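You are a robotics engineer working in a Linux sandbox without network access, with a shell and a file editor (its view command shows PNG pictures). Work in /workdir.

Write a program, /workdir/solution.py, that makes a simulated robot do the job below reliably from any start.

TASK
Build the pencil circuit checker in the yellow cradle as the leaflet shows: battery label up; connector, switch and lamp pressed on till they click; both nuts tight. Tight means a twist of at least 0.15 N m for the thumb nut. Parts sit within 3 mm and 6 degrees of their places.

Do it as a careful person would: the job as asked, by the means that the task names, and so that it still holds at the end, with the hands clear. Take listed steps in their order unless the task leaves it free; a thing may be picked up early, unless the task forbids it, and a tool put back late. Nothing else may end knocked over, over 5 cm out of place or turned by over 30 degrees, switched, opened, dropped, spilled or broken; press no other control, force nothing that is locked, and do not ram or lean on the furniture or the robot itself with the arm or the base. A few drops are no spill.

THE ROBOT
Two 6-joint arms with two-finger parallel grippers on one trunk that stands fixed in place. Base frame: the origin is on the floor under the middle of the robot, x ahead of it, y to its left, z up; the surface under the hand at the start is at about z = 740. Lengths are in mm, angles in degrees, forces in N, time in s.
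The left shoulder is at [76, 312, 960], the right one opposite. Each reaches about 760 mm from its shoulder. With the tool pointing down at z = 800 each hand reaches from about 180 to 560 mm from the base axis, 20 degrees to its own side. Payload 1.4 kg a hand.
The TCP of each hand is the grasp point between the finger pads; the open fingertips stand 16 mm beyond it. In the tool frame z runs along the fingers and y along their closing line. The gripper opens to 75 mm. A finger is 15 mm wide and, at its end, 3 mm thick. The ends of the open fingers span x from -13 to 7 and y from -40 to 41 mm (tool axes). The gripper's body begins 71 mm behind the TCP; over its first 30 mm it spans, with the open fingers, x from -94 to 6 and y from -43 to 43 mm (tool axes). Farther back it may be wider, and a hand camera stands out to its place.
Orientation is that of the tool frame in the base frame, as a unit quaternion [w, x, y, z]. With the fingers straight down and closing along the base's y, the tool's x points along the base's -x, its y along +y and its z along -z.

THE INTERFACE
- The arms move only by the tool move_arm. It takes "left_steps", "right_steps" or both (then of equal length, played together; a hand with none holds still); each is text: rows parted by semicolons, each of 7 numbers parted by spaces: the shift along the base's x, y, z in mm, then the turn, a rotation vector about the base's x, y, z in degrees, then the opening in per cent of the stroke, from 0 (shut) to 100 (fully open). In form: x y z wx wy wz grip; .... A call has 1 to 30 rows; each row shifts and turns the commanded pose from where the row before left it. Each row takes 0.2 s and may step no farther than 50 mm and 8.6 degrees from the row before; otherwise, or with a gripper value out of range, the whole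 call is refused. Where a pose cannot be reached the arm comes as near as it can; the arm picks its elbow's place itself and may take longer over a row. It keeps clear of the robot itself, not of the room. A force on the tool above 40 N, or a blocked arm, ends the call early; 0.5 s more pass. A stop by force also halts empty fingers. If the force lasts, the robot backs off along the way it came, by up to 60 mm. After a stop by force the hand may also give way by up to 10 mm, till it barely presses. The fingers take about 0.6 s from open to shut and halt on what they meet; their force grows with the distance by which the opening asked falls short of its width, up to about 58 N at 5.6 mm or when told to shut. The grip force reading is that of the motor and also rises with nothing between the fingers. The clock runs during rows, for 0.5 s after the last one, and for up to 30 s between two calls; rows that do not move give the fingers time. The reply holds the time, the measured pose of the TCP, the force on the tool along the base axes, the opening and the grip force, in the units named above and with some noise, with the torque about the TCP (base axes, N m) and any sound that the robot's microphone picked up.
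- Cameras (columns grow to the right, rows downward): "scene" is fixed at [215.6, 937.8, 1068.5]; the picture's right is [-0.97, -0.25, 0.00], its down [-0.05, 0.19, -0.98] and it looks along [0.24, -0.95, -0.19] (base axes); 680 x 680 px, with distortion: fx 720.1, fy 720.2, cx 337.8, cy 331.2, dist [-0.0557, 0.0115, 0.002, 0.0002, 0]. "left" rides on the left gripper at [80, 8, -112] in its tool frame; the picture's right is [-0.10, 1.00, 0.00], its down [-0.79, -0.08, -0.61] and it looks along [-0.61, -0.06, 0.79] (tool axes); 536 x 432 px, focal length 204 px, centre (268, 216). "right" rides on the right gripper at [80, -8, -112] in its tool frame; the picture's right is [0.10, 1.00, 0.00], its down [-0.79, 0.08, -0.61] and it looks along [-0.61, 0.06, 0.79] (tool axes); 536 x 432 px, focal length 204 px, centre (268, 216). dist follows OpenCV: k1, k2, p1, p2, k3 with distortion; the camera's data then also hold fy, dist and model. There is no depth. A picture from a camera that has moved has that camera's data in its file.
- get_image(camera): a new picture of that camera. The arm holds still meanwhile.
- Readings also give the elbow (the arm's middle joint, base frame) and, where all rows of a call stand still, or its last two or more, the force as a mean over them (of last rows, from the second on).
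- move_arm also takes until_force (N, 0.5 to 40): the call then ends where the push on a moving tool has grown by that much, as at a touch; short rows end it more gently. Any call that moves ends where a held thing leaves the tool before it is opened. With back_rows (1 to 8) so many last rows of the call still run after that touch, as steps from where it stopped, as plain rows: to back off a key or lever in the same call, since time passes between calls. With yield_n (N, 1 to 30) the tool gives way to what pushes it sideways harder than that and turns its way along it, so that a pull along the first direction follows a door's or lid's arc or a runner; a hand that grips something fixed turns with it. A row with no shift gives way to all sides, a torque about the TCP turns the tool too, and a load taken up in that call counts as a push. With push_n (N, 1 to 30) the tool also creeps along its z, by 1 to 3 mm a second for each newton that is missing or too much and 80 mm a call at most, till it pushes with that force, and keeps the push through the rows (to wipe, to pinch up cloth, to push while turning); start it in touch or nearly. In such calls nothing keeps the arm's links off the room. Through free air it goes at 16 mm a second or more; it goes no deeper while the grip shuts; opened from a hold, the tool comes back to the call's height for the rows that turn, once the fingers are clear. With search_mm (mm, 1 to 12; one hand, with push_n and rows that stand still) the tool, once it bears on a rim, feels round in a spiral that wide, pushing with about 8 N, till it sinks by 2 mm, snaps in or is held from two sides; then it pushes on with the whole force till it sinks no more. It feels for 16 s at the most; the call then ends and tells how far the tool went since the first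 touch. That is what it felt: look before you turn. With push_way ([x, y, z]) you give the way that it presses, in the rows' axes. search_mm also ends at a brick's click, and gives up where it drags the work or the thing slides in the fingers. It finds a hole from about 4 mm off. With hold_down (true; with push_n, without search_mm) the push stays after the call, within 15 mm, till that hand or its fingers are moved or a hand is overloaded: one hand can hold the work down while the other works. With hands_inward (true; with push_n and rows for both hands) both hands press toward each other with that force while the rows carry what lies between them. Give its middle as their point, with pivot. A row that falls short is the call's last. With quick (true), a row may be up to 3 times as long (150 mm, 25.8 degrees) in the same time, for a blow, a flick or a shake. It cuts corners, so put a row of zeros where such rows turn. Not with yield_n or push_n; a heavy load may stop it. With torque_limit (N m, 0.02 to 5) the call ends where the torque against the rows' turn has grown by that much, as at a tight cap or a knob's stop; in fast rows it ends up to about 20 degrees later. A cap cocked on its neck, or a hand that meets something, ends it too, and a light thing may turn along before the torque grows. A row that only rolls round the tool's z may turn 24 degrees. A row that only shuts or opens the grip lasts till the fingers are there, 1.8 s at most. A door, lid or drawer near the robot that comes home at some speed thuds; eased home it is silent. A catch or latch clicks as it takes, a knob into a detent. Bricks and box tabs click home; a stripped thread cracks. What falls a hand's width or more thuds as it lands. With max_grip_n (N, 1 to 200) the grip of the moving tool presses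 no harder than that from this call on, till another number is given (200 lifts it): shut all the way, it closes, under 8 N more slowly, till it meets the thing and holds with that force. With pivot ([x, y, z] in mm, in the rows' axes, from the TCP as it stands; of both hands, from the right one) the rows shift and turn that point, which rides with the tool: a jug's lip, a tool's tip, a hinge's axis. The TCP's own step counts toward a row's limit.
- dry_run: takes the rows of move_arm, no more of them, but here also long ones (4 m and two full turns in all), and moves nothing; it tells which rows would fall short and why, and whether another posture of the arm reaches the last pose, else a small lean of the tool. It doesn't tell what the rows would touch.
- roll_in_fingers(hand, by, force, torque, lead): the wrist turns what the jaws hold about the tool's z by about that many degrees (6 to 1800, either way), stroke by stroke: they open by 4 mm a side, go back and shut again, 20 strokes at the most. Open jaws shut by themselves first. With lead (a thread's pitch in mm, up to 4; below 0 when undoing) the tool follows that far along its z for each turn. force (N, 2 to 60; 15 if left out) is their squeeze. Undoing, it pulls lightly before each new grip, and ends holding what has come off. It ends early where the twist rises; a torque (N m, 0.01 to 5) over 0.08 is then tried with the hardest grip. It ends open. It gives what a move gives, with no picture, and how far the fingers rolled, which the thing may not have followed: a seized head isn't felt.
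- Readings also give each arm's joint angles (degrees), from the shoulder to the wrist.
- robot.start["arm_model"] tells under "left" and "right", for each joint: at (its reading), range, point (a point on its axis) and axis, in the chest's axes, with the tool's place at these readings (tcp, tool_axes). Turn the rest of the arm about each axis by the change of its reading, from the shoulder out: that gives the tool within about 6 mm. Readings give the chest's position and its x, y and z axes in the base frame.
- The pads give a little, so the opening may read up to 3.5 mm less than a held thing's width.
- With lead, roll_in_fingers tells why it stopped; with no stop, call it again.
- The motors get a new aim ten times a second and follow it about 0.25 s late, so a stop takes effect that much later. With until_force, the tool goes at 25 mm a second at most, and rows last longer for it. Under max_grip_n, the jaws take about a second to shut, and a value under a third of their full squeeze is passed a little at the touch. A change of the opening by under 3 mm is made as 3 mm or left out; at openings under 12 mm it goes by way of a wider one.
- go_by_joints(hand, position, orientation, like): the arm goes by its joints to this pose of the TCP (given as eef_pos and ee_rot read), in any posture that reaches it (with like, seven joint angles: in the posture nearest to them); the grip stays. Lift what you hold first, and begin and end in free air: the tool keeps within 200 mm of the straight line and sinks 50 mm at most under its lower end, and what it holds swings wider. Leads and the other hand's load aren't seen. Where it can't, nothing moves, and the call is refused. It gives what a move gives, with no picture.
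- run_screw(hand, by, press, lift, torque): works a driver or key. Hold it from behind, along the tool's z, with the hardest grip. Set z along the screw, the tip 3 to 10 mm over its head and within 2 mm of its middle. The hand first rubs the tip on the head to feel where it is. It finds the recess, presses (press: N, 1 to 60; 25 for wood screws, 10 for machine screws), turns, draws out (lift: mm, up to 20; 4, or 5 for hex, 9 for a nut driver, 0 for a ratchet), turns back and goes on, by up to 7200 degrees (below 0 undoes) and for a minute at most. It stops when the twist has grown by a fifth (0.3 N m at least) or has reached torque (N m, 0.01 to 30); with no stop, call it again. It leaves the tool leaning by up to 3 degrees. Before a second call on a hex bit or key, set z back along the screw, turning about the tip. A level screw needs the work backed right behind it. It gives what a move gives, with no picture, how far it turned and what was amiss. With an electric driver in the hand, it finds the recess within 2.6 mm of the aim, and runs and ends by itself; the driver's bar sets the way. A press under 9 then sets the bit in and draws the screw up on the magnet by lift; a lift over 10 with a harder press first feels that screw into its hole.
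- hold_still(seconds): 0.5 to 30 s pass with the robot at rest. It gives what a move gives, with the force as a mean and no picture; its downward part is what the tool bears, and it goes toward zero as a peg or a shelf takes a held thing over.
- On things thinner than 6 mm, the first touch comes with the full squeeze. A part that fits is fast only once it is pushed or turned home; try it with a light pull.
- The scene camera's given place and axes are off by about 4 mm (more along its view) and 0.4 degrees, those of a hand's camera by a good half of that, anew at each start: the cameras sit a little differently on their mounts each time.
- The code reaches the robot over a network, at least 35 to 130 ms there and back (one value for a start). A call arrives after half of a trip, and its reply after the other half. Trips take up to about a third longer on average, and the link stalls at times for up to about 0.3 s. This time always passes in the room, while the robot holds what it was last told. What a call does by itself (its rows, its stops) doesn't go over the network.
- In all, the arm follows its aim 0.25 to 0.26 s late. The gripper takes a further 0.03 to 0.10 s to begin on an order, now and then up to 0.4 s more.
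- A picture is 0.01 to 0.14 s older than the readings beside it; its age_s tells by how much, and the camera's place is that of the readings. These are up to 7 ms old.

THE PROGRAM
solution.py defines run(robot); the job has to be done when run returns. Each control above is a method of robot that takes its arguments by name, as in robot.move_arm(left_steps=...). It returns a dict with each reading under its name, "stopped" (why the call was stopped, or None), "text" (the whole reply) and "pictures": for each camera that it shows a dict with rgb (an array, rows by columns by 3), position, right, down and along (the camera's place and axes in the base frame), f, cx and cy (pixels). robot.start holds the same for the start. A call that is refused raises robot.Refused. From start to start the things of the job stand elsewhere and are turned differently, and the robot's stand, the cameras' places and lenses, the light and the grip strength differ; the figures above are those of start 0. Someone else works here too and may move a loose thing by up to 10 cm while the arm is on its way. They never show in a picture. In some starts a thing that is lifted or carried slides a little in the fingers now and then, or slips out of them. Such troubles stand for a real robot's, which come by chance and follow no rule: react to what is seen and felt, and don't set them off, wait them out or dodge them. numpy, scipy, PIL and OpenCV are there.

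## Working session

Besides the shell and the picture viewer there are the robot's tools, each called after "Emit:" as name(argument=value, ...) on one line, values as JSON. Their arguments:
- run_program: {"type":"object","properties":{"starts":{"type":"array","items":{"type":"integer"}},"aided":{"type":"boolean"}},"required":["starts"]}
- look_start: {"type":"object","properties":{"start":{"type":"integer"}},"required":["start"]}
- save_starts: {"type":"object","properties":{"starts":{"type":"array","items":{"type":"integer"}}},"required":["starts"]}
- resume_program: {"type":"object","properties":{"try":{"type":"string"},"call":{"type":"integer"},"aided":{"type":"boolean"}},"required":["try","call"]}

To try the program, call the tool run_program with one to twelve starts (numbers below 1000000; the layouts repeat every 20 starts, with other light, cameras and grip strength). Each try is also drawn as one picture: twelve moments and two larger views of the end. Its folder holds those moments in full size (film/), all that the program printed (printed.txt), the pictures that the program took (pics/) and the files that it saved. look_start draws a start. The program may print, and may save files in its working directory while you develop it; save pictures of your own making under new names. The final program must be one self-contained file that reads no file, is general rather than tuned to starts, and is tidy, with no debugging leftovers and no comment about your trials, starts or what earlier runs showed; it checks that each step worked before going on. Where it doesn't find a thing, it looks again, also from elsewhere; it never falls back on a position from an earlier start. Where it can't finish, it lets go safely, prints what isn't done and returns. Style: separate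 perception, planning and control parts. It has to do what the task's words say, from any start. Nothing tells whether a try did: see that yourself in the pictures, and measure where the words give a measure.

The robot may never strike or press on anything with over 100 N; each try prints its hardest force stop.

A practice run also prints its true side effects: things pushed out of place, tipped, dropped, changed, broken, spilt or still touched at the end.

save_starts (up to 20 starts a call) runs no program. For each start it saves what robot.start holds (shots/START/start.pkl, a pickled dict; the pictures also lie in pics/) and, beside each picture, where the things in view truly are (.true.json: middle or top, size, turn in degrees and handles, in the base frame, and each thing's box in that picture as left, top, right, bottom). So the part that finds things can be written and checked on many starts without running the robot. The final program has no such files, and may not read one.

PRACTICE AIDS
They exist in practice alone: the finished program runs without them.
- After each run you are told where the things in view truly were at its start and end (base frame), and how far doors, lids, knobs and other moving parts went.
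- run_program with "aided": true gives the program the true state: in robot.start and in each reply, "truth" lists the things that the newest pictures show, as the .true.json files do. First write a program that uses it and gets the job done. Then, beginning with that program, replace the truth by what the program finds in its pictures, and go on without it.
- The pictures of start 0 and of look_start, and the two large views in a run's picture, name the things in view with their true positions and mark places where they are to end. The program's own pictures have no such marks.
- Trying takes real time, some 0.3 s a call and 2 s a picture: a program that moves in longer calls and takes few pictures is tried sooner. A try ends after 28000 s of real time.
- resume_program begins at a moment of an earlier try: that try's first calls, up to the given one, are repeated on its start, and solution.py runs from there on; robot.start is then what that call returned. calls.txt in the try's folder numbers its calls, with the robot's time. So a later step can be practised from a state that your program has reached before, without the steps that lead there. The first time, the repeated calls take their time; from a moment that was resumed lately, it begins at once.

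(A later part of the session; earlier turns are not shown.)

Emit:
run_program(starts=[287,300,302,303,304,305,309,310,315,316,317,318], aided=true)

```text
start 287: the program ran to its end; ended at 964 s after 644 calls; force stops 0; side effects: none; picture: runs/028_start287/film.png
truly, at the start (base frame, mm): kit battery middle [474.0, 210.0, 761.0], turned -90.0 degrees; probe pencil middle [423.0, 130.0, 769.0], turned -2.0 degrees; probe pencil middle [423.0, 80.0, 769.0], turned -2.0 degrees; clamp bar middle [529.0, 82.0, 756.0], turned -173.0 degrees; clamp bar middle [380.0, -163.0, 756.0], turned -48.0 degrees; battery connector middle [375.0, 210.0, 759.0], turned -90.0 degrees; thumb nut middle [555.0, -65.0, 759.0], turned 61.0 degrees; thumb nut middle [392.0, -223.0, 759.0], turned 175.0 degrees; plug-in switch middle [355.0, -322.0, 765.0], turned 156.0 degrees; plug-in lamp middle [448.0, -347.0, 767.0], turned -78.0 degrees; grey school sock middle [312.0, 514.0, 748.0], its own corners (two of the hem, then the upper outer ends) [[347.0, 655.0, 749.0], [246.0, 520.0, 749.0], [322.0, 362.0, 750.0], [371.0, 390.0, 751.0]], the middle of its top edge [317.0, 542.0, 745.0], 100% lying open; sock tray middle [350.0, 513.0, 746.0], turned -90.0 degrees; grey school sock middle [396.0, 514.0, 748.0], its own corners (two of the hem, then the upper outer ends) [[431.0, 655.0, 749.0], [330.0, 520.0, 749.0], [406.0, 362.0, 750.0], [455.0, 390.0, 751.0]], the middle of its top edge [401.0, 542.0, 745.0], 100% lying open; checker cradle middle [403.0, -45.0, 773.0], turned -90.0 degrees; green work board middle [425.0, -45.0, 755.0], turned -90.0 degrees; pink wiping cloth middle [576.0, 458.0, 766.0], its own corners [[611.0, 370.0, 753.0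], [599.0, 441.0, 745.0], [541.0, 581.0, 786.0], [614.0, 399.0, 777.0]], 24% lying open
truly, at the end (base frame, mm): kit battery middle [424.0, -46.0, 766.0], turned -91.0 degrees; probe pencil middle [456.0, -23.0, 771.0], turned 178.0 degrees; probe pencil middle [455.0, -69.0, 771.0], turned 177.0 degrees; clamp bar middle [381.0, -45.0, 779.0], turned 89.0 degrees; clamp bar middle [475.0, -47.0, 779.0], turned -91.0 degrees; battery connector middle [453.0, -46.0, 766.0], turned -91.0 degrees; thumb nut middle [475.0, -46.0, 790.0], turned -85.0 degrees; thumb nut middle [381.0, -45.0, 790.0], turned -12.0 degrees; plug-in switch middle [338.0, -30.0, 772.0], turned -91.0 degrees; plug-in lamp middle [337.0, -60.0, 775.0], turned 89.0 degrees; grey school sock middle [312.0, 514.0, 748.0], its own corners (two of the hem, then the upper outer ends) [[347.0, 655.0, 749.0], [246.0, 520.0, 749.0], [322.0, 362.0, 750.0], [371.0, 390.0, 751.0]], the middle of its top edge [317.0, 542.0, 745.0], 100% lying open; sock tray middle [350.0, 513.0, 746.0], turned -90.0 degrees; grey school sock middle [396.0, 514.0, 748.0], its own corners (two of the hem, then the upper outer ends) [[431.0, 655.0, 749.0], [330.0, 520.0, 749.0], [406.0, 362.0, 750.0], [455.0, 390.0, 751.0]], the middle of its top edge [401.0, 542.0, 745.0], 100% lying open; pink wiping cloth middle [576.0, 458.0, 766.0], its own corners [[611.0, 370.0, 753.0], [599.0, 441.0, 745.0], [541.0, 581.0, 786.0], [614.0, 399.0, 777.0]], 24% lying open; washing tray middle [595.0, 513.0, 757.0], turned -90.0 degrees; blue wiping cloth middle [595.0, 600.0, 762.0], its own corners [[639.0, 583.0, 745.0], [583.0, 509.0, 746.0], [580.0, 638.0, 775.0], [653.0, 686.0, 757.0]], 24% lying open
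The circuit checker is built.

start 300: the program ran to its end; ended at 1060 s after 672 calls; force stops 0; side effects: none; picture: runs/028_start300/film.png
truly, at the start (base frame, mm): kit battery middle [574.0, 310.0, 761.0], turned -90.0 degrees; probe pencil middle [523.0, 230.0, 769.0], turned 0.0 degrees; probe pencil middle [523.0, 180.0, 769.0], turned 0.0 degrees; clamp bar middle [608.0, 148.0, 756.0], turned -160.0 degrees; clamp bar middle [571.0, -27.0, 756.0], turned 120.0 degrees; battery connector middle [475.0, 310.0, 759.0], turned -90.0 degrees; thumb nut middle [379.0, -13.0, 759.0], turned -135.0 degrees; thumb nut middle [390.0, -134.0, 759.0], turned 63.0 degrees; plug-in switch middle [441.0, -254.0, 765.0], turned 122.0 degrees; plug-in lamp middle [572.0, -270.0, 767.0], turned -27.0 degrees; checker cradle middle [503.0, 55.0, 773.0], turned -90.0 degrees; green work board middle [525.0, 55.0, 755.0], turned -90.0 degrees
truly, at the end (base frame, mm): kit battery middle [524.0, 55.0, 766.0], turned -91.0 degrees; probe pencil middle [556.0, 77.0, 771.0], turned 175.0 degrees; probe pencil middle [555.0, 32.0, 771.0], turned 178.0 degrees; clamp bar middle [482.0, 56.0, 779.0], turned 89.0 degrees; clamp bar middle [575.0, 54.0, 779.0], turned 91.0 degrees; battery connector middle [553.0, 54.0, 766.0], turned -91.0 degrees; thumb nut middle [481.0, 55.0, 790.0], turned 29.0 degrees; thumb nut middle [575.0, 54.0, 790.0], turned 49.0 degrees; plug-in switch middle [438.0, 71.0, 772.0], turned 89.0 degrees; plug-in lamp middle [437.0, 41.0, 775.0], turned 89.0 degrees; grey school sock middle [412.0, 614.0, 748.0], its own corners (two of the hem, then the upper outer ends) [[447.0, 755.0, 749.0], [346.0, 620.0, 749.0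], [422.0, 462.0, 750.0], [471.0, 490.0, 751.0]], the middle of its top edge [417.0, 642.0, 745.0], 100% lying open; sock tray middle [450.0, 613.0, 746.0], turned -90.0 degrees; grey school sock middle [496.0, 614.0, 748.0], its own corners (two of the hem, then the upper outer ends) [[531.0, 755.0, 749.0], [430.0, 620.0, 749.0], [506.0, 462.0, 750.0], [555.0, 490.0, 751.0]], the middle of its top edge [501.0, 642.0, 745.0], 100% lying open
The circuit checker is built.

start 302: the program ran to its end; ended at 1044 s after 669 calls; force stops 0; side effects: none; picture: runs/028_start302/film.png
truly, at the start (base frame, mm): kit battery middle [524.0, 260.0, 761.0], turned -90.0 degrees; probe pencil middle [473.0, 180.0, 769.0], turned -1.0 degrees; probe pencil middle [473.0, 130.0, 769.0], turned -1.0 degrees; clamp bar middle [594.0, -45.0, 756.0], turned 148.0 degrees; clamp bar middle [598.0, 38.0, 756.0], turned 51.0 degrees; battery connector middle [425.0, 260.0, 759.0], turned -90.0 degrees; thumb nut middle [330.0, -51.0, 759.0], turned 55.0 degrees; thumb nut middle [368.0, -151.0, 759.0], turned 146.0 degrees; plug-in switch middle [619.0, -216.0, 765.0], turned -12.0 degrees; plug-in lamp middle [554.0, -263.0, 767.0], turned 25.0 degrees; grey school sock middle [362.0, 564.0, 748.0], its own corners (two of the hem, then the upper outer ends) [[397.0, 706.0, 749.0], [296.0, 570.0, 749.0], [372.0, 412.0, 750.0], [421.0, 440.0, 751.0]], the middle of its top edge [366.0, 592.0, 745.0], 100% lying open; sock tray middle [400.0, 563.0, 746.0], turned -90.0 degrees; checker cradle middle [453.0, 5.0, 773.0], turned -90.0 degrees; grey school sock middle [446.0, 564.0, 748.0], its own corners (two of the hem, then the upper outer ends)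 [[481.0, 706.0, 749.0], [380.0, 570.0, 749.0], [456.0, 412.0, 750.0], [505.0, 440.0, 751.0]], the middle of its top edge [450.0, 592.0, 745.0], 100% lying open; green work board middle [475.0, 5.0, 755.0], turned -90.0 degrees; pink wiping cloth middle [626.0, 509.0, 766.0], its own corners [[660.0, 421.0, 753.0], [649.0, 491.0, 745.0], [591.0, 631.0, 786.0], [664.0, 450.0, 777.0]], 24% lying open
truly, at the end (base frame, mm): kit battery middle [474.0, 5.0, 766.0], turned -90.0 degrees; probe pencil middle [506.0, 28.0, 771.0], turned -175.0 degrees; probe pencil middle [505.0, -18.0, 771.0], turned -175.0 degrees; clamp bar middle [432.0, 6.0, 779.0], turned 90.0 degrees; clamp bar middle [525.0, 5.0, 779.0], turned 89.0 degrees; battery connector middle [503.0, 5.0, 766.0], turned -90.0 degrees; thumb nut middle [525.0, 5.0, 790.0], turned -161.0 degrees; thumb nut middle [431.0, 5.0, 790.0], turned -63.0 degrees; plug-in switch middle [387.0, 21.0, 772.0], turned 90.0 degrees; plug-in lamp middle [387.0, -9.0, 775.0], turned 90.0 degrees; grey school sock middle [362.0, 564.0, 748.0], its own corners (two of the hem, then the upper outer ends) [[397.0, 706.0, 749.0], [296.0, 570.0, 749.0], [372.0, 412.0, 750.0], [421.0, 440.0, 751.0]], the middle of its top edge [366.0, 592.0, 745.0], 100% lying open; sock tray middle [400.0, 563.0, 746.0], turned -90.0 degrees; grey school sock middle [446.0, 564.0, 748.0], its own corners (two of the hem, then the upper outer ends) [[481.0, 706.0, 749.0], [380.0, 570.0, 749.0], [456.0, 412.0, 750.0], [505.0, 440.0, 751.0]], the middle of its top edge [450.0, 592.0, 745.0], 100% lying open; pink wiping cloth middle [626.0, 509.0, 766.0], its own corners [[660.0, 421.0, 753.0], [649.0, 491.0, 745.0], [591.0, 631.0, 786.0], [664.0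, 450.0, 777.0]], 24% lying open
The circuit checker is built.

start 303: the program ran to its end; ended at 857 s after 325 calls; force stops 1, the hardest at 41 N; side effects: none; picture: runs/028_start303/film.png
truly, at the start (base frame, mm): kit battery middle [524.0, 160.0, 761.0], turned -90.0 degrees; probe pencil middle [473.0, 80.0, 769.0], turned -1.0 degrees; probe pencil middle [473.0, 30.0, 769.0], turned -1.0 degrees; clamp bar middle [523.0, -2.0, 756.0], turned -49.0 degrees; clamp bar middle [456.0, -187.0, 756.0], turned -93.0 degrees; battery connector middle [425.0, 160.0, 759.0], turned -90.0 degrees; thumb nut middle [369.0, -181.0, 759.0], turned -32.0 degrees; thumb nut middle [339.0, -275.0, 759.0], turned 166.0 degrees; plug-in switch middle [645.0, -353.0, 750.0], turned -94.0 degrees; plug-in lamp middle [479.0, -361.0, 767.0], turned 141.0 degrees; grey school sock middle [362.0, 464.0, 748.0], its own corners (two of the hem, then the upper outer ends) [[397.0, 605.0, 749.0], [296.0, 470.0, 749.0], [372.0, 312.0, 750.0], [421.0, 340.0, 751.0]], the middle of its top edge [367.0, 492.0, 745.0], 100% lying open; sock tray middle [400.0, 463.0, 746.0], turned -90.0 degrees; checker cradle middle [454.0, -95.0, 773.0], turned -90.0 degrees; grey school sock middle [446.0, 464.0, 748.0], its own corners (two of the hem, then the upper outer ends) [[481.0, 605.0, 749.0], [380.0, 470.0, 749.0], [456.0, 312.0, 750.0], [505.0, 340.0, 751.0]], the middle of its top edge [451.0, 492.0, 745.0], 100% lying open; green work board middle [475.0, -95.0, 755.0], turned -90.0 degrees; pink wiping cloth middle [626.0, 408.0, 766.0], its own corners [[661.0, 320.0, 753.0], [649.0, 391.0, 745.0], [591.0, 531.0, 786.0], [664.0, 349.0, 777.0]],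 24% lying open
truly, at the end (base frame, mm): kit battery middle [423.0, -79.0, 767.0], turned -91.0 degrees; probe pencil middle [423.0, 95.0, 769.0], turned 4.0 degrees; probe pencil middle [423.0, 45.0, 769.0], turned 4.0 degrees; clamp bar middle [473.0, 13.0, 756.0], turned -50.0 degrees; clamp bar middle [404.0, -171.0, 756.0], turned -93.0 degrees; battery connector middle [395.0, -46.0, 764.0], turned -85.0 degrees; thumb nut middle [317.0, -165.0, 759.0], turned -32.0 degrees; thumb nut middle [286.0, -258.0, 759.0], turned 165.0 degrees; plug-in switch middle [645.0, -353.0, 750.0], turned -94.0 degrees; plug-in lamp middle [408.0, -364.0, 760.0], turned 139.0 degrees; grey school sock middle [362.0, 464.0, 748.0], its own corners (two of the hem, then the upper outer ends) [[397.0, 605.0, 749.0], [296.0, 470.0, 749.0], [372.0, 312.0, 750.0], [421.0, 340.0, 751.0]], the middle of its top edge [367.0, 492.0, 745.0], 100% lying open; sock tray middle [400.0, 463.0, 746.0], turned -90.0 degrees; grey school sock middle [446.0, 464.0, 748.0], its own corners (two of the hem, then the upper outer ends) [[481.0, 605.0, 749.0], [380.0, 470.0, 749.0], [456.0, 312.0, 750.0], [505.0, 340.0, 751.0]], the middle of its top edge [451.0, 492.0, 745.0], 100% lying open; pink wiping cloth middle [626.0, 408.0, 766.0], its own corners [[661.0, 320.0, 753.0], [649.0, 391.0, 745.0], [591.0, 531.0, 786.0], [664.0, 349.0, 777.0]], 24% lying open; checker cradle middle [401.0, -79.0, 773.0], turned -91.0 degrees; washing tray middle [645.0, 463.0, 757.0], turned -90.0 degrees
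connector: the arm does not reach
connector: no hand can take it
Stopped: the connector could not be fitted.  Not done: connector, right pencil, left pencil, far clamp bar, near clamp bar, near thumb nut, far thumb nut, switch, lamp

start 304: the program ran to its end; ended at 927 s after 627 calls; force stops 0; side effects: none; picture: runs/028_start304/film.png
truly, at the start (base frame, mm): kit battery middle [474.0, 160.0, 761.0], turned -90.0 degrees; probe pencil middle [423.0, 80.0, 769.0], turned 0.0 degrees; probe pencil middle [423.0, 30.0, 769.0], turned 0.0 degrees; clamp bar middle [556.0, -96.0, 756.0], turned -67.0 degrees; clamp bar middle [414.0, -227.0, 756.0], turned -68.0 degrees; battery connector middle [375.0, 160.0, 759.0], turned -90.0 degrees; thumb nut middle [360.0, -200.0, 759.0], turned 90.0 degrees; thumb nut middle [339.0, -259.0, 759.0], turned -23.0 degrees; plug-in switch middle [396.0, -395.0, 765.0], turned -13.0 degrees; plug-in lamp middle [301.0, -316.0, 767.0], turned 76.0 degrees; grey school sock middle [312.0, 464.0, 748.0], its own corners (two of the hem, then the upper outer ends) [[347.0, 606.0, 749.0], [246.0, 470.0, 749.0], [322.0, 312.0, 750.0], [371.0, 340.0, 751.0]], the middle of its top edge [316.0, 492.0, 745.0], 100% lying open; sock tray middle [350.0, 463.0, 746.0], turned -90.0 degrees; grey school sock middle [396.0, 464.0, 748.0], its own corners (two of the hem, then the upper outer ends) [[431.0, 606.0, 749.0], [330.0, 470.0, 749.0], [406.0, 312.0, 750.0], [455.0, 340.0, 751.0]], the middle of its top edge [400.0, 492.0, 745.0], 100% lying open; checker cradle middle [404.0, -95.0, 773.0], turned -90.0 degrees; green work board middle [425.0, -95.0, 755.0], turned -90.0 degrees; pink wiping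 cloth middle [576.0, 409.0, 766.0], its own corners [[610.0, 321.0, 753.0], [599.0, 391.0, 745.0], [541.0, 531.0, 786.0], [614.0, 349.0, 777.0]], 24% lying open
truly, at the end (base frame, mm): kit battery middle [423.0, -95.0, 766.0], turned -91.0 degrees; probe pencil middle [455.0, -73.0, 771.0], turned 172.0 degrees; probe pencil middle [454.0, -119.0, 771.0], turned 169.0 degrees; clamp bar middle [381.0, -94.0, 779.0], turned -91.0 degrees; clamp bar middle [475.0, -96.0, 779.0], turned -91.0 degrees; battery connector middle [452.0, -96.0, 766.0], turned -91.0 degrees; thumb nut middle [381.0, -95.0, 790.0], turned 32.0 degrees; thumb nut middle [475.0, -96.0, 790.0], turned -74.0 degrees; plug-in switch middle [337.0, -79.0, 772.0], turned 89.0 degrees; plug-in lamp middle [336.0, -109.0, 775.0], turned 89.0 degrees; grey school sock middle [312.0, 464.0, 748.0], its own corners (two of the hem, then the upper outer ends) [[347.0, 606.0, 749.0], [246.0, 470.0, 749.0], [322.0, 312.0, 750.0], [371.0, 340.0, 751.0]], the middle of its top edge [316.0, 492.0, 745.0], 100% lying open; sock tray middle [350.0, 463.0, 746.0], turned -90.0 degrees; grey school sock middle [396.0, 464.0, 748.0], its own corners (two of the hem, then the upper outer ends) [[431.0, 606.0, 749.0], [330.0, 470.0, 749.0], [406.0, 312.0, 750.0], [455.0, 340.0, 751.0]], the middle of its top edge [400.0, 492.0, 745.0], 100% lying open; pink wiping cloth middle [576.0, 409.0, 766.0], its own corners [[610.0, 321.0, 753.0], [599.0, 391.0, 745.0], [541.0, 531.0, 786.0], [614.0, 349.0, 777.0]], 24% lying open; washing tray middle [595.0, 463.0, 757.0], turned -90.0 degrees; checker cradle middle [403.0, -95.0, 773.0], turned -91.0 degrees
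The circuit checker is built.

start 305: the program ran to its end; ended at 762 s after 500 calls; force stops 0; side effects: none; picture: runs/028_start305/film.png
truly, at the start (base frame, mm): kit battery middle [424.0, 260.0, 761.0], turned -90.0 degrees; probe pencil middle [373.0, 180.0, 769.0], turned 0.0 degrees; probe pencil middle [373.0, 130.0, 769.0], turned 0.0 degrees; clamp bar middle [446.0, -95.0, 756.0], turned -102.0 degrees; clamp bar middle [451.0, 148.0, 756.0], turned 179.0 degrees; battery connector middle [325.0, 260.0, 759.0], turned -90.0 degrees; thumb nut middle [279.0, -108.0, 759.0], turned 6.0 degrees; thumb nut middle [310.0, -160.0, 759.0], turned 90.0 degrees; plug-in switch middle [288.0, -283.0, 765.0], turned -1.0 degrees; plug-in lamp middle [490.0, -293.0, 767.0], turned -32.0 degrees; checker cradle middle [353.0, 5.0, 773.0], turned -90.0 degrees; green work board middle [375.0, 5.0, 755.0], turned -90.0 degrees; circuit checker leaflet middle [681.0, -16.0, 873.0], turned -95.0 degrees
truly, at the end (base frame, mm): kit battery middle [374.0, 5.0, 766.0], turned -91.0 degrees; probe pencil middle [405.0, -18.0, 771.0], turned 177.0 degrees; probe pencil middle [406.0, 28.0, 771.0], turned 177.0 degrees; clamp bar middle [331.0, 5.0, 779.0], turned -91.0 degrees; clamp bar middle [425.0, 4.0, 779.0], turned 89.0 degrees; battery connector middle [403.0, 5.0, 766.0], turned -91.0 degrees; thumb nut middle [331.0, 5.0, 790.0], turned 169.0 degrees; thumb nut middle [425.0, 5.0, 790.0], turned 32.0 degrees; plug-in switch middle [287.0, 21.0, 772.0], turned 89.0 degrees; plug-in lamp middle [287.0, -10.0, 775.0], turned 90.0 degrees; grey school sock middle [262.0, 564.0, 748.0], its own corners (two of the hem,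 then the upper outer ends) [[297.0, 706.0, 749.0], [196.0, 570.0, 749.0], [272.0, 412.0, 750.0], [321.0, 440.0, 751.0]], the middle of its top edge [266.0, 592.0, 745.0], 100% lying open; grey school sock middle [346.0, 564.0, 748.0], its own corners (two of the hem, then the upper outer ends) [[381.0, 706.0, 749.0], [280.0, 570.0, 749.0], [356.0, 412.0, 750.0], [405.0, 440.0, 751.0]], the middle of its top edge [350.0, 592.0, 745.0], 100% lying open; sock tray middle [300.0, 563.0, 746.0], turned -90.0 degrees; pink wiping cloth middle [526.0, 509.0, 766.0], its own corners [[560.0, 421.0, 753.0], [549.0, 491.0, 745.0], [491.0, 631.0, 786.0], [564.0, 449.0, 777.0]], 24% lying open; washing tray middle [545.0, 563.0, 757.0], turned -90.0 degrees; shirt tub middle [590.0, -605.0, 775.0], turned 0.0 degrees
The circuit checker is built.

start 309: the program ran to its end; ended at 1044 s after 702 calls; force stops 0; side effects: none; picture: runs/028_start309/film.png
truly, at the start (base frame, mm): kit battery middle [424.0, 260.0, 761.0], turned -90.0 degrees; probe pencil middle [373.0, 180.0, 769.0], turned -4.0 degrees; probe pencil middle [373.0, 130.0, 769.0], turned -4.0 degrees; clamp bar middle [206.0, 44.0, 747.0], turned -89.0 degrees; clamp bar middle [497.0, 10.0, 756.0], turned 13.0 degrees; battery connector middle [325.0, 260.0, 759.0], turned -90.0 degrees; thumb nut middle [450.0, 74.0, 759.0], turned -32.0 degrees; thumb nut middle [279.0, -161.0, 759.0], turned -164.0 degrees; plug-in switch middle [310.0, -223.0, 765.0], turned -70.0 degrees; plug-in lamp middle [312.0, -297.0, 767.0], turned -153.0 degrees; checker cradle middle [353.0, 5.0, 773.0], turned -90.0 degrees; green work board middle [375.0, 5.0, 755.0], turned -90.0 degrees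; circuit checker leaflet middle [671.0, -4.0, 873.0], turned -90.0 degrees
truly, at the end (base frame, mm): kit battery middle [373.0, 5.0, 766.0], turned -90.0 degrees; probe pencil middle [405.0, -19.0, 771.0], turned -178.0 degrees; probe pencil middle [405.0, 27.0, 771.0], turned -179.0 degrees; clamp bar middle [331.0, 5.0, 779.0], turned -91.0 degrees; clamp bar middle [425.0, 5.0, 779.0], turned 90.0 degrees; battery connector middle [402.0, 5.0, 766.0], turned -90.0 degrees; thumb nut middle [331.0, 5.0, 790.0], turned -87.0 degrees; thumb nut middle [425.0, 4.0, 790.0], turned -58.0 degrees; plug-in switch middle [287.0, 20.0, 772.0], turned -90.0 degrees; plug-in lamp middle [287.0, -10.0, 774.0], turned -90.0 degrees; sock tray middle [300.0, 563.0, 746.0], turned -90.0 degrees; washing tray middle [545.0, 563.0, 757.0], turned -90.0 degrees; shirt tub middle [590.0, -605.0, 775.0], turned 0.0 degrees; orange t-shirt middle [609.0, -591.0, 779.0], its own corners (two of the hem, then the upper outer ends) [[669.0, -566.0, 745.0], [618.0, -614.0, 745.0], [501.0, -580.0, 745.0], [585.0, -552.0, 745.0]], the middle of its top edge [593.0, -569.0, 820.0], 17% lying open
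connector: the connector is not where it was
far thumb nut: stopped in row 15 (right hand): the held thing left the tool; the commanded pose is now the measured one
The circuit checker is built.

start 310: the program ran to its end; ended at 770 s after 494 calls; force stops 0; side effects: none; picture: runs/028_start310/film.png
truly, at the start (base frame, mm): kit battery middle [424.0, 360.0, 761.0], turned -90.0 degrees; probe pencil middle [373.0, 280.0, 769.0], turned -3.0 degrees; probe pencil middle [373.0, 230.0, 769.0], turned -3.0 degrees; clamp bar middle [436.0, 9.0, 756.0], turned 41.0 degrees; clamp bar middle [277.0, 5.0, 756.0], turned -67.0 degrees; battery connector middle [325.0, 360.0, 759.0], turned -90.0 degrees; thumb nut middle [432.0, 167.0, 759.0], turned -175.0 degrees; thumb nut middle [334.0, -63.0, 759.0], turned 75.0 degrees; plug-in switch middle [237.0, -154.0, 765.0], turned -87.0 degrees; plug-in lamp middle [256.0, -190.0, 767.0], turned -45.0 degrees; checker cradle middle [353.0, 105.0, 773.0], turned -90.0 degrees; green work board middle [375.0, 105.0, 755.0], turned -90.0 degrees; circuit checker leaflet middle [669.0, 36.0, 873.0], turned -94.0 degrees
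truly, at the end (base frame, mm): kit battery middle [374.0, 105.0, 766.0], turned -91.0 degrees; probe pencil middle [406.0, 127.0, 771.0], turned 178.0 degrees; probe pencil middle [405.0, 81.0, 771.0], turned 178.0 degrees; clamp bar middle [332.0, 105.0, 779.0], turned 89.0 degrees; clamp bar middle [426.0, 105.0, 779.0], turned -91.0 degrees; battery connector middle [403.0, 104.0, 766.0], turned -91.0 degrees; thumb nut middle [425.0, 104.0, 790.0], turned -39.0 degrees; thumb nut middle [331.0, 105.0, 790.0], turned 77.0 degrees; plug-in switch middle [288.0, 121.0, 772.0], turned -91.0 degrees; plug-in lamp middle [287.0, 91.0, 775.0], turned 89.0 degrees; sock tray middle [300.0, 663.0, 746.0], turned -90.0 degrees; checker cradle middle [354.0, 105.0, 773.0], turned -91.0 degrees; green work board middle [375.0, 105.0, 755.0], turned -90.0 degrees; shirt tub middle [590.0, -505.0, 775.0], turned 0.0 degrees; orange t-shirt middle [609.0, -491.0, 779.0], its own corners (two of the hem, then the upper outer ends) [[669.0, -467.0, 745.0], [618.0, -514.0, 745.0], [501.0, -481.0, 745.0], [584.0, -452.0, 745.0]], the middle of its top edge [593.0, -469.0, 820.0], 17% lying open; washing tray middle [545.0, 663.0, 757.0], turned -90.0 degrees
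The circuit checker is built.

start 315: the program ran to its end; ended at 993 s after 673 calls; force stops 0; side effects: none; picture: runs/028_start315/film.png
truly, at the start (base frame, mm): kit battery middle [474.0, 210.0, 761.0], turned -90.0 degrees; probe pencil middle [423.0, 130.0, 769.0], turned -4.0 degrees; probe pencil middle [423.0, 80.0, 769.0], turned -4.0 degrees; clamp bar middle [547.0, -90.0, 756.0], turned 29.0 degrees; clamp bar middle [319.0, -144.0, 756.0], turned -81.0 degrees; battery connector middle [375.0, 210.0, 759.0], turned -90.0 degrees; thumb nut middle [511.0, 10.0, 759.0], turned -165.0 degrees; thumb nut middle [389.0, -204.0, 759.0], turned 9.0 degrees; plug-in switch middle [429.0, -401.0, 748.0], turned 159.0 degrees; plug-in lamp middle [307.0, -359.0, 767.0], turned 30.0 degrees; checker cradle middle [403.0, -45.0, 773.0], turned -90.0 degrees; green work board middle [425.0, -45.0, 755.0], turned -90.0 degrees
truly, at the end (base frame, mm): kit battery middle [423.0, -46.0, 766.0], turned -90.0 degrees; probe pencil middle [455.0, -23.0, 771.0], turned 178.0 degrees; probe pencil middle [455.0, -68.0, 771.0], turned 178.0 degrees; clamp bar middle [475.0, -46.0, 779.0], turned 90.0 degrees; clamp bar middle [381.0, -44.0, 779.0], turned -91.0 degrees; battery connector middle [452.0, -46.0, 766.0], turned -90.0 degrees; thumb nut middle [475.0, -46.0, 790.0], turned 145.0 degrees; thumb nut middle [381.0, -45.0, 790.0], turned -16.0 degrees; plug-in switch middle [337.0, -30.0, 772.0], turned 90.0 degrees; plug-in lamp middle [337.0, -60.0, 774.0], turned 90.0 degrees; grey school sock middle [312.0, 514.0, 748.0], its own corners (two of the hem, then the upper outer ends) [[347.0, 655.0, 749.0], [246.0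, 520.0, 749.0], [322.0, 362.0, 750.0], [371.0, 390.0, 751.0]], the middle of its top edge [317.0, 542.0, 745.0], 100% lying open; sock tray middle [350.0, 513.0, 746.0], turned -90.0 degrees; grey school sock middle [396.0, 514.0, 748.0], its own corners (two of the hem, then the upper outer ends) [[431.0, 655.0, 749.0], [330.0, 520.0, 749.0], [406.0, 362.0, 750.0], [455.0, 390.0, 751.0]], the middle of its top edge [401.0, 542.0, 745.0], 100% lying open; pink wiping cloth middle [576.0, 458.0, 766.0], its own corners [[611.0, 370.0, 753.0], [599.0, 441.0, 745.0], [541.0, 581.0, 786.0], [614.0, 399.0, 777.0]], 24% lying open; washing tray middle [595.0, 513.0, 757.0], turned -90.0 degrees
The circuit checker is built.

start 316: the program ran to its end; ended at 823 s after 554 calls; force stops 0; side effects: none; picture: runs/028_start316/film.png
truly, at the start (base frame, mm): kit battery middle [424.0, 160.0, 761.0], turned -90.0 degrees; probe pencil middle [373.0, 80.0, 769.0], turned 1.0 degrees; probe pencil middle [373.0, 30.0, 769.0], turned 1.0 degrees; clamp bar middle [479.0, -174.0, 756.0], turned 36.0 degrees; clamp bar middle [389.0, -185.0, 756.0], turned 68.0 degrees; battery connector middle [325.0, 160.0, 759.0], turned -90.0 degrees; thumb nut middle [240.0, -204.0, 759.0], turned -99.0 degrees; thumb nut middle [338.0, -262.0, 759.0], turned 124.0 degrees; plug-in switch middle [395.0, -354.0, 765.0], turned 29.0 degrees; plug-in lamp middle [498.0, -385.0, 767.0], turned 36.0 degrees; checker cradle middle [353.0, -95.0, 773.0], turned -90.0 degrees; green work board middle [375.0, -95.0, 755.0], turned -90.0 degrees; circuit checker leaflet middle [676.0, -137.0, 873.0], turned -100.0 degrees
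truly, at the end (base frame, mm): kit battery middle [374.0, -95.0, 766.0], turned -90.0 degrees; probe pencil middle [406.0, -72.0, 771.0], turned 158.0 degrees; probe pencil middle [406.0, -118.0, 771.0], turned 156.0 degrees; clamp bar middle [426.0, -96.0, 779.0], turned -90.0 degrees; clamp bar middle [332.0, -95.0, 779.0], turned 89.0 degrees; battery connector middle [404.0, -95.0, 766.0], turned -90.0 degrees; thumb nut middle [332.0, -95.0, 790.0], turned 170.0 degrees; thumb nut middle [426.0, -95.0, 790.0], turned 115.0 degrees; plug-in switch middle [288.0, -80.0, 772.0], turned 90.0 degrees; plug-in lamp middle [287.0, -109.0, 775.0], turned 90.0 degrees; grey school sock middle [262.0, 464.0, 748.0], its own corners (two of the hem, then the upper outer ends) [[297.0, 605.0, 749.0], [196.0, 470.0, 749.0], [272.0, 312.0, 750.0], [321.0, 340.0, 751.0]], the middle of its top edge [267.0, 492.0, 745.0], 100% lying open; sock tray middle [300.0, 463.0, 746.0], turned -90.0 degrees; grey school sock middle [346.0, 464.0, 748.0], its own corners (two of the hem, then the upper outer ends) [[381.0, 605.0, 749.0], [280.0, 470.0, 749.0], [356.0, 312.0, 750.0], [405.0, 340.0, 751.0]], the middle of its top edge [351.0, 492.0, 745.0], 100% lying open; pink wiping cloth middle [526.0, 408.0, 766.0], its own corners [[561.0, 320.0, 753.0], [549.0, 391.0, 745.0], [491.0, 531.0, 786.0], [564.0, 349.0, 777.0]], 24% lying open; washing tray middle [545.0, 463.0, 757.0], turned -90.0 degrees; checker cradle middle [354.0, -95.0, 773.0], turned -90.0 degrees
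near thumb nut: the thumb nut is not where it was
near thumb nut: right hand out of reach, approached as far as the arm can
lamp: the lamp is not where it was
The circuit checker is built.

start 317: the program ran to its end; ended at 1010 s after 673 calls; force stops 0; side effects: none; picture: runs/028_start317/film.png
truly, at the start (base frame, mm): kit battery middle [424.0, 210.0, 761.0], turned -90.0 degrees; probe pencil middle [373.0, 130.0, 769.0], turned -1.0 degrees; probe pencil middle [373.0, 80.0, 769.0], turned -1.0 degrees; clamp bar middle [498.0, -65.0, 756.0], turned 154.0 degrees; clamp bar middle [503.0, 17.0, 756.0], turned -110.0 degrees; battery connector middle [325.0, 210.0, 759.0], turned -90.0 degrees; thumb nut middle [390.0, -163.0, 759.0], turned -140.0 degrees; thumb nut middle [243.0, -200.0, 759.0], turned -111.0 degrees; plug-in switch middle [453.0, -316.0, 765.0], turned -95.0 degrees; plug-in lamp middle [404.0, -392.0, 756.0], turned -23.0 degrees; checker cradle middle [353.0, -45.0, 773.0], turned -90.0 degrees; green work board middle [375.0, -45.0, 755.0], turned -90.0 degrees; circuit checker leaflet middle [681.0, -101.0, 873.0], turned -89.0 degrees
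truly, at the end (base frame, mm): kit battery middle [373.0, -45.0, 766.0], turned -90.0 degrees; probe pencil middle [405.0, -23.0, 771.0], turned -179.0 degrees; probe pencil middle [405.0, -69.0, 771.0], turned -180.0 degrees; clamp bar middle [331.0, -45.0, 779.0], turned 89.0 degrees; clamp bar middle [425.0, -46.0, 779.0], turned -91.0 degrees; battery connector middle [402.0, -45.0, 766.0], turned -90.0 degrees; thumb nut middle [425.0, -46.0, 790.0], turned -141.0 degrees; thumb nut middle [331.0, -45.0, 790.0], turned -154.0 degrees; plug-in switch middle [287.0, -30.0, 772.0], turned -91.0 degrees; plug-in lamp middle [287.0, -59.0, 775.0], turned -91.0 degrees; washing tray middle [545.0, 513.0, 757.0], turned -90.0 degrees; orange t-shirt middle [609.0, -641.0, 779.0], its own corners (two of the hem, then the upper outer ends) [[669.0, -617.0, 745.0], [618.0, -664.0, 745.0], [501.0, -631.0, 745.0], [584.0, -602.0, 745.0]], the middle of its top edge [593.0, -619.0, 820.0], 17% lying open; shirt tub middle [590.0, -655.0, 775.0], turned 0.0 degrees; checker cradle middle [353.0, -45.0, 773.0], turned -91.0 degrees; green work board middle [375.0, -45.0, 755.0], turned -90.0 degrees
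near thumb nut: stopped in row 9 (right hand): the held thing left the tool; the commanded pose is now the measured one
switch: stopped in row 16 (right hand): the held thing left the tool; the commanded pose is now the measured one
The circuit checker is built.

start 318: the program ran to its end; ended at 952 s after 612 calls; force stops 0; side effects: none; picture: runs/028_start318/film.png
truly, at the start (base frame, mm): kit battery middle [474.0, 260.0, 761.0], turned -90.0 degrees; probe pencil middle [423.0, 180.0, 769.0], turned -1.0 degrees; probe pencil middle [423.0, 130.0, 769.0], turned -1.0 degrees; clamp bar middle [535.0, -5.0, 756.0], turned 4.0 degrees; clamp bar middle [479.0, -61.0, 756.0], turned -156.0 degrees; battery connector middle [375.0, 260.0, 759.0], turned -90.0 degrees; thumb nut middle [288.0, -59.0, 759.0], turned -129.0 degrees; thumb nut middle [470.0, -155.0, 759.0], turned 176.0 degrees; plug-in switch middle [303.0, -290.0, 765.0], turned -91.0 degrees; plug-in lamp middle [546.0, -262.0, 767.0], turned -155.0 degrees; checker cradle middle [403.0, 5.0, 773.0], turned -90.0 degrees; green work board middle [425.0, 5.0, 755.0], turned -90.0 degrees
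truly, at the end (base frame, mm): kit battery middle [423.0, 5.0, 766.0], turned -91.0 degrees; probe pencil middle [456.0, 27.0, 771.0], turned 178.0 degrees; probe pencil middle [455.0, -19.0, 771.0], turned 178.0 degrees; clamp bar middle [381.0, 6.0, 779.0], turned -91.0 degrees; clamp bar middle [475.0, 4.0, 779.0], turned -92.0 degrees; battery connector middle [453.0, 4.0, 766.0], turned -91.0 degrees; thumb nut middle [475.0, 4.0, 790.0], turned -157.0 degrees; thumb nut middle [381.0, 5.0, 790.0], turned -41.0 degrees; plug-in switch middle [337.0, 21.0, 772.0], turned -91.0 degrees; plug-in lamp middle [337.0, -9.0, 775.0], turned 89.0 degrees; grey school sock middle [312.0, 564.0, 748.0], its own corners (two of the hem, then the upper outer ends) [[347.0, 706.0, 749.0], [246.0, 570.0, 749.0], [322.0, 412.0, 750.0], [371.0, 440.0, 751.0]], the middle of its top edge [316.0, 592.0, 745.0], 100% lying open; sock tray middle [350.0, 563.0, 746.0], turned -90.0 degrees; grey school sock middle [396.0, 564.0, 748.0], its own corners (two of the hem, then the upper outer ends) [[431.0, 706.0, 749.0], [330.0, 570.0, 749.0], [406.0, 412.0, 750.0], [455.0, 440.0, 751.0]], the middle of its top edge [400.0, 592.0, 745.0], 100% lying open; pink wiping cloth middle [576.0, 509.0, 766.0], its own corners [[610.0, 421.0, 753.0], [599.0, 491.0, 745.0], [541.0, 631.0, 786.0], [614.0, 449.0, 777.0]], 24% lying open; washing tray middle [595.0, 563.0, 757.0], turned -90.0 degrees
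The circuit checker is built.
```

```bash
cd /workdir; grep -n "STEP\|CAUGHT\|FITTED\|plan \|RECOUNT\|pinch\|stopped\|^[a-z]" runs/028_start303/trace.txt | cut -c1-220; grep -n -B12 "out of reach" runs/028_start316/trace.txt | cut -c1-260 | head -40
```

```text
4:bearings right True [50.  0.  0.] [  79.7    -8.34 -111.46] [30.4  33.01 89.35 52.85 91.35 16.9 ]
20:bearings left True [0. 0. 0.] [  81.41    7.9  -117.82] [46.38 54.85 51.8  68.41 91.43 19.47]
52:STEP battery
53:  plan battery True 33.4 ('left', 'open 39/26', array([-7.85,  0.  , 13.6 ]), 'pick z,x', array([ 0.5 ,  0.  , -0.87]), array([-0.87, -0.  , -0.5 ]), 'put', array([-2.6,  0. , 13.7]), array([0., 0., 1.]), array([ 0.5 
103:  FITTED battery [ 1.08 -0.19  0.    0.    0.   -0.55] False
105:STEP connector
116:STEP connector
117:  plan connector True inf None
118:  plan connector False 56.8 ('left', 'open 39/26', array([-0. ,  0. , 12.7]), 'pick z,x', array([ 0., -0., -1.]), array([-1.,  0., -0.]), 'put', array([-110.,   70.,    7.]), array([0., 0., 1.]), array([ 0.,  0., -1.
165:STEP connector
177:STEP connector
178:  plan connector True 22.9 ('right', 'open 39/26', array([-2.18,  0.  , 13.72]), 'pick z,x', array([ 0.18,  0.18, -0.97]), array([-0.68, -0.68, -0.26]), 'put', array([30.83, -0.4 , 14.1 ]), array([0., 0., 1.]), array
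221:  CAUGHT at 22.1 spot [0. 0.] landed [-0.07  0.36] lead [ 0.03 -0.18]
251:  CAUGHT at 23.6 spot [ 0.  -0.4] landed [ 0.86 -0.69] lead [-0.4  -0.03]
275:  CAUGHT at 23.8 spot [-0.4 -0.4] landed [1.91 0.39] lead [-1.55 -0.43]
276:connector: the arm does not reach
277:  #141 t=256/592 r 20 [-142.4   64.8   -1.2    1.2    0.1   44.9] g18  F [-1.5, -2.5, -0.4] T [-0.04, 0.02, 0.03] w 25.1 52.9 {'stopped': 'stopped in row 20 (right hand): the force on the tool passed its limit at 41 
282:  RECOUNT [-50.   0.   0.]
285:STEP connector
312:STEP connector
322:STEP connector
323:  plan connector True inf None
324:  plan connector False inf None
325:connector: no hand can take it
329:STEP connector
401:STEP connector
414:STEP connector
477:STEP connector
549:STEP connector
453-   weights cla 0.94/7441
454-STEP near thumb nut
455-  plan thumb nut True 6.1 ('right', 'open 35/22', array([ 0. ,  0. , 12.7]), 'pick z,x', array([ 0., -0., -1.]), array([-0.53,  0.85, -0.  ]), 'put', array([-44.35,  -0.34,  47.3 ]), array([0., 0., 1.]), array([ 0., -0., -1.]), array([-0.7 ,  0.71, -0.  ])
456-  #242 t=360/745 r 17 [  11.6 -165.8  -10.7   -1.9   -1.1  -57.4] g35  F [0.6, 0.5, 0.9] T [-0.01, 0.02, -0.01] w 34.8 0.2 
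457-  #243 look [ -36.4 -167.    56.2] off [ 0.5  0.3  0.1  0.1 -0.1  0.1] 
458-   recheck [-0.08  0.31 -1.  ] 0.11 -0.73
459-near thumb nut: the thumb nut is not where it was
460-  #244 t=365/751 r 19 [ 27.4 175.9  13.5  -2.5 -11.3  74.3] g75  F [-2.0, -0.5, -0.2] T [0.03, 0.02, -0.04] w 74.8 0.0 
461-  #245 look [-6.4  9.5 70.4] off [ 0.1 -0.9  0.1 -0.1  0.1 -0.1] 
462-   weights bat 0.80/4876 con 0.58/687 pen 1.07/1641 pen 0.74/1675 cla 0.90/3703 cla 1.00/11795
463-STEP near thumb nut
464-  plan thumb nut True 6.1 ('right', 'open 35/22', array([ 0. ,  0. , 12.7]), 'pick z,x', array([-0.,  0., -1.]), array([ 0.3 , -0.95, -0.  ]), 'put', array([-44.35,  -0.34,  47.3 ]), array([0., 0., 1.]), array([ 0., -0., -1.]), array([-0.7 ,  0.71, -0.  ])
465:  #246 t=371/760 r 25 [-130.8 -121.6  -18.8   -8.2    4.6   91. ] g35  F [-0.5, 0.4, 0.4] T [-0.04, 0.04, -0.01] w 34.8 0.1 {'right hand out of reach, approached as far as the arm can': "row 24 (row 24: the arm would meet the robot's body; short by 5.0 mm 
466:near thumb nut: right hand out of reach, approached as far as the arm can
```

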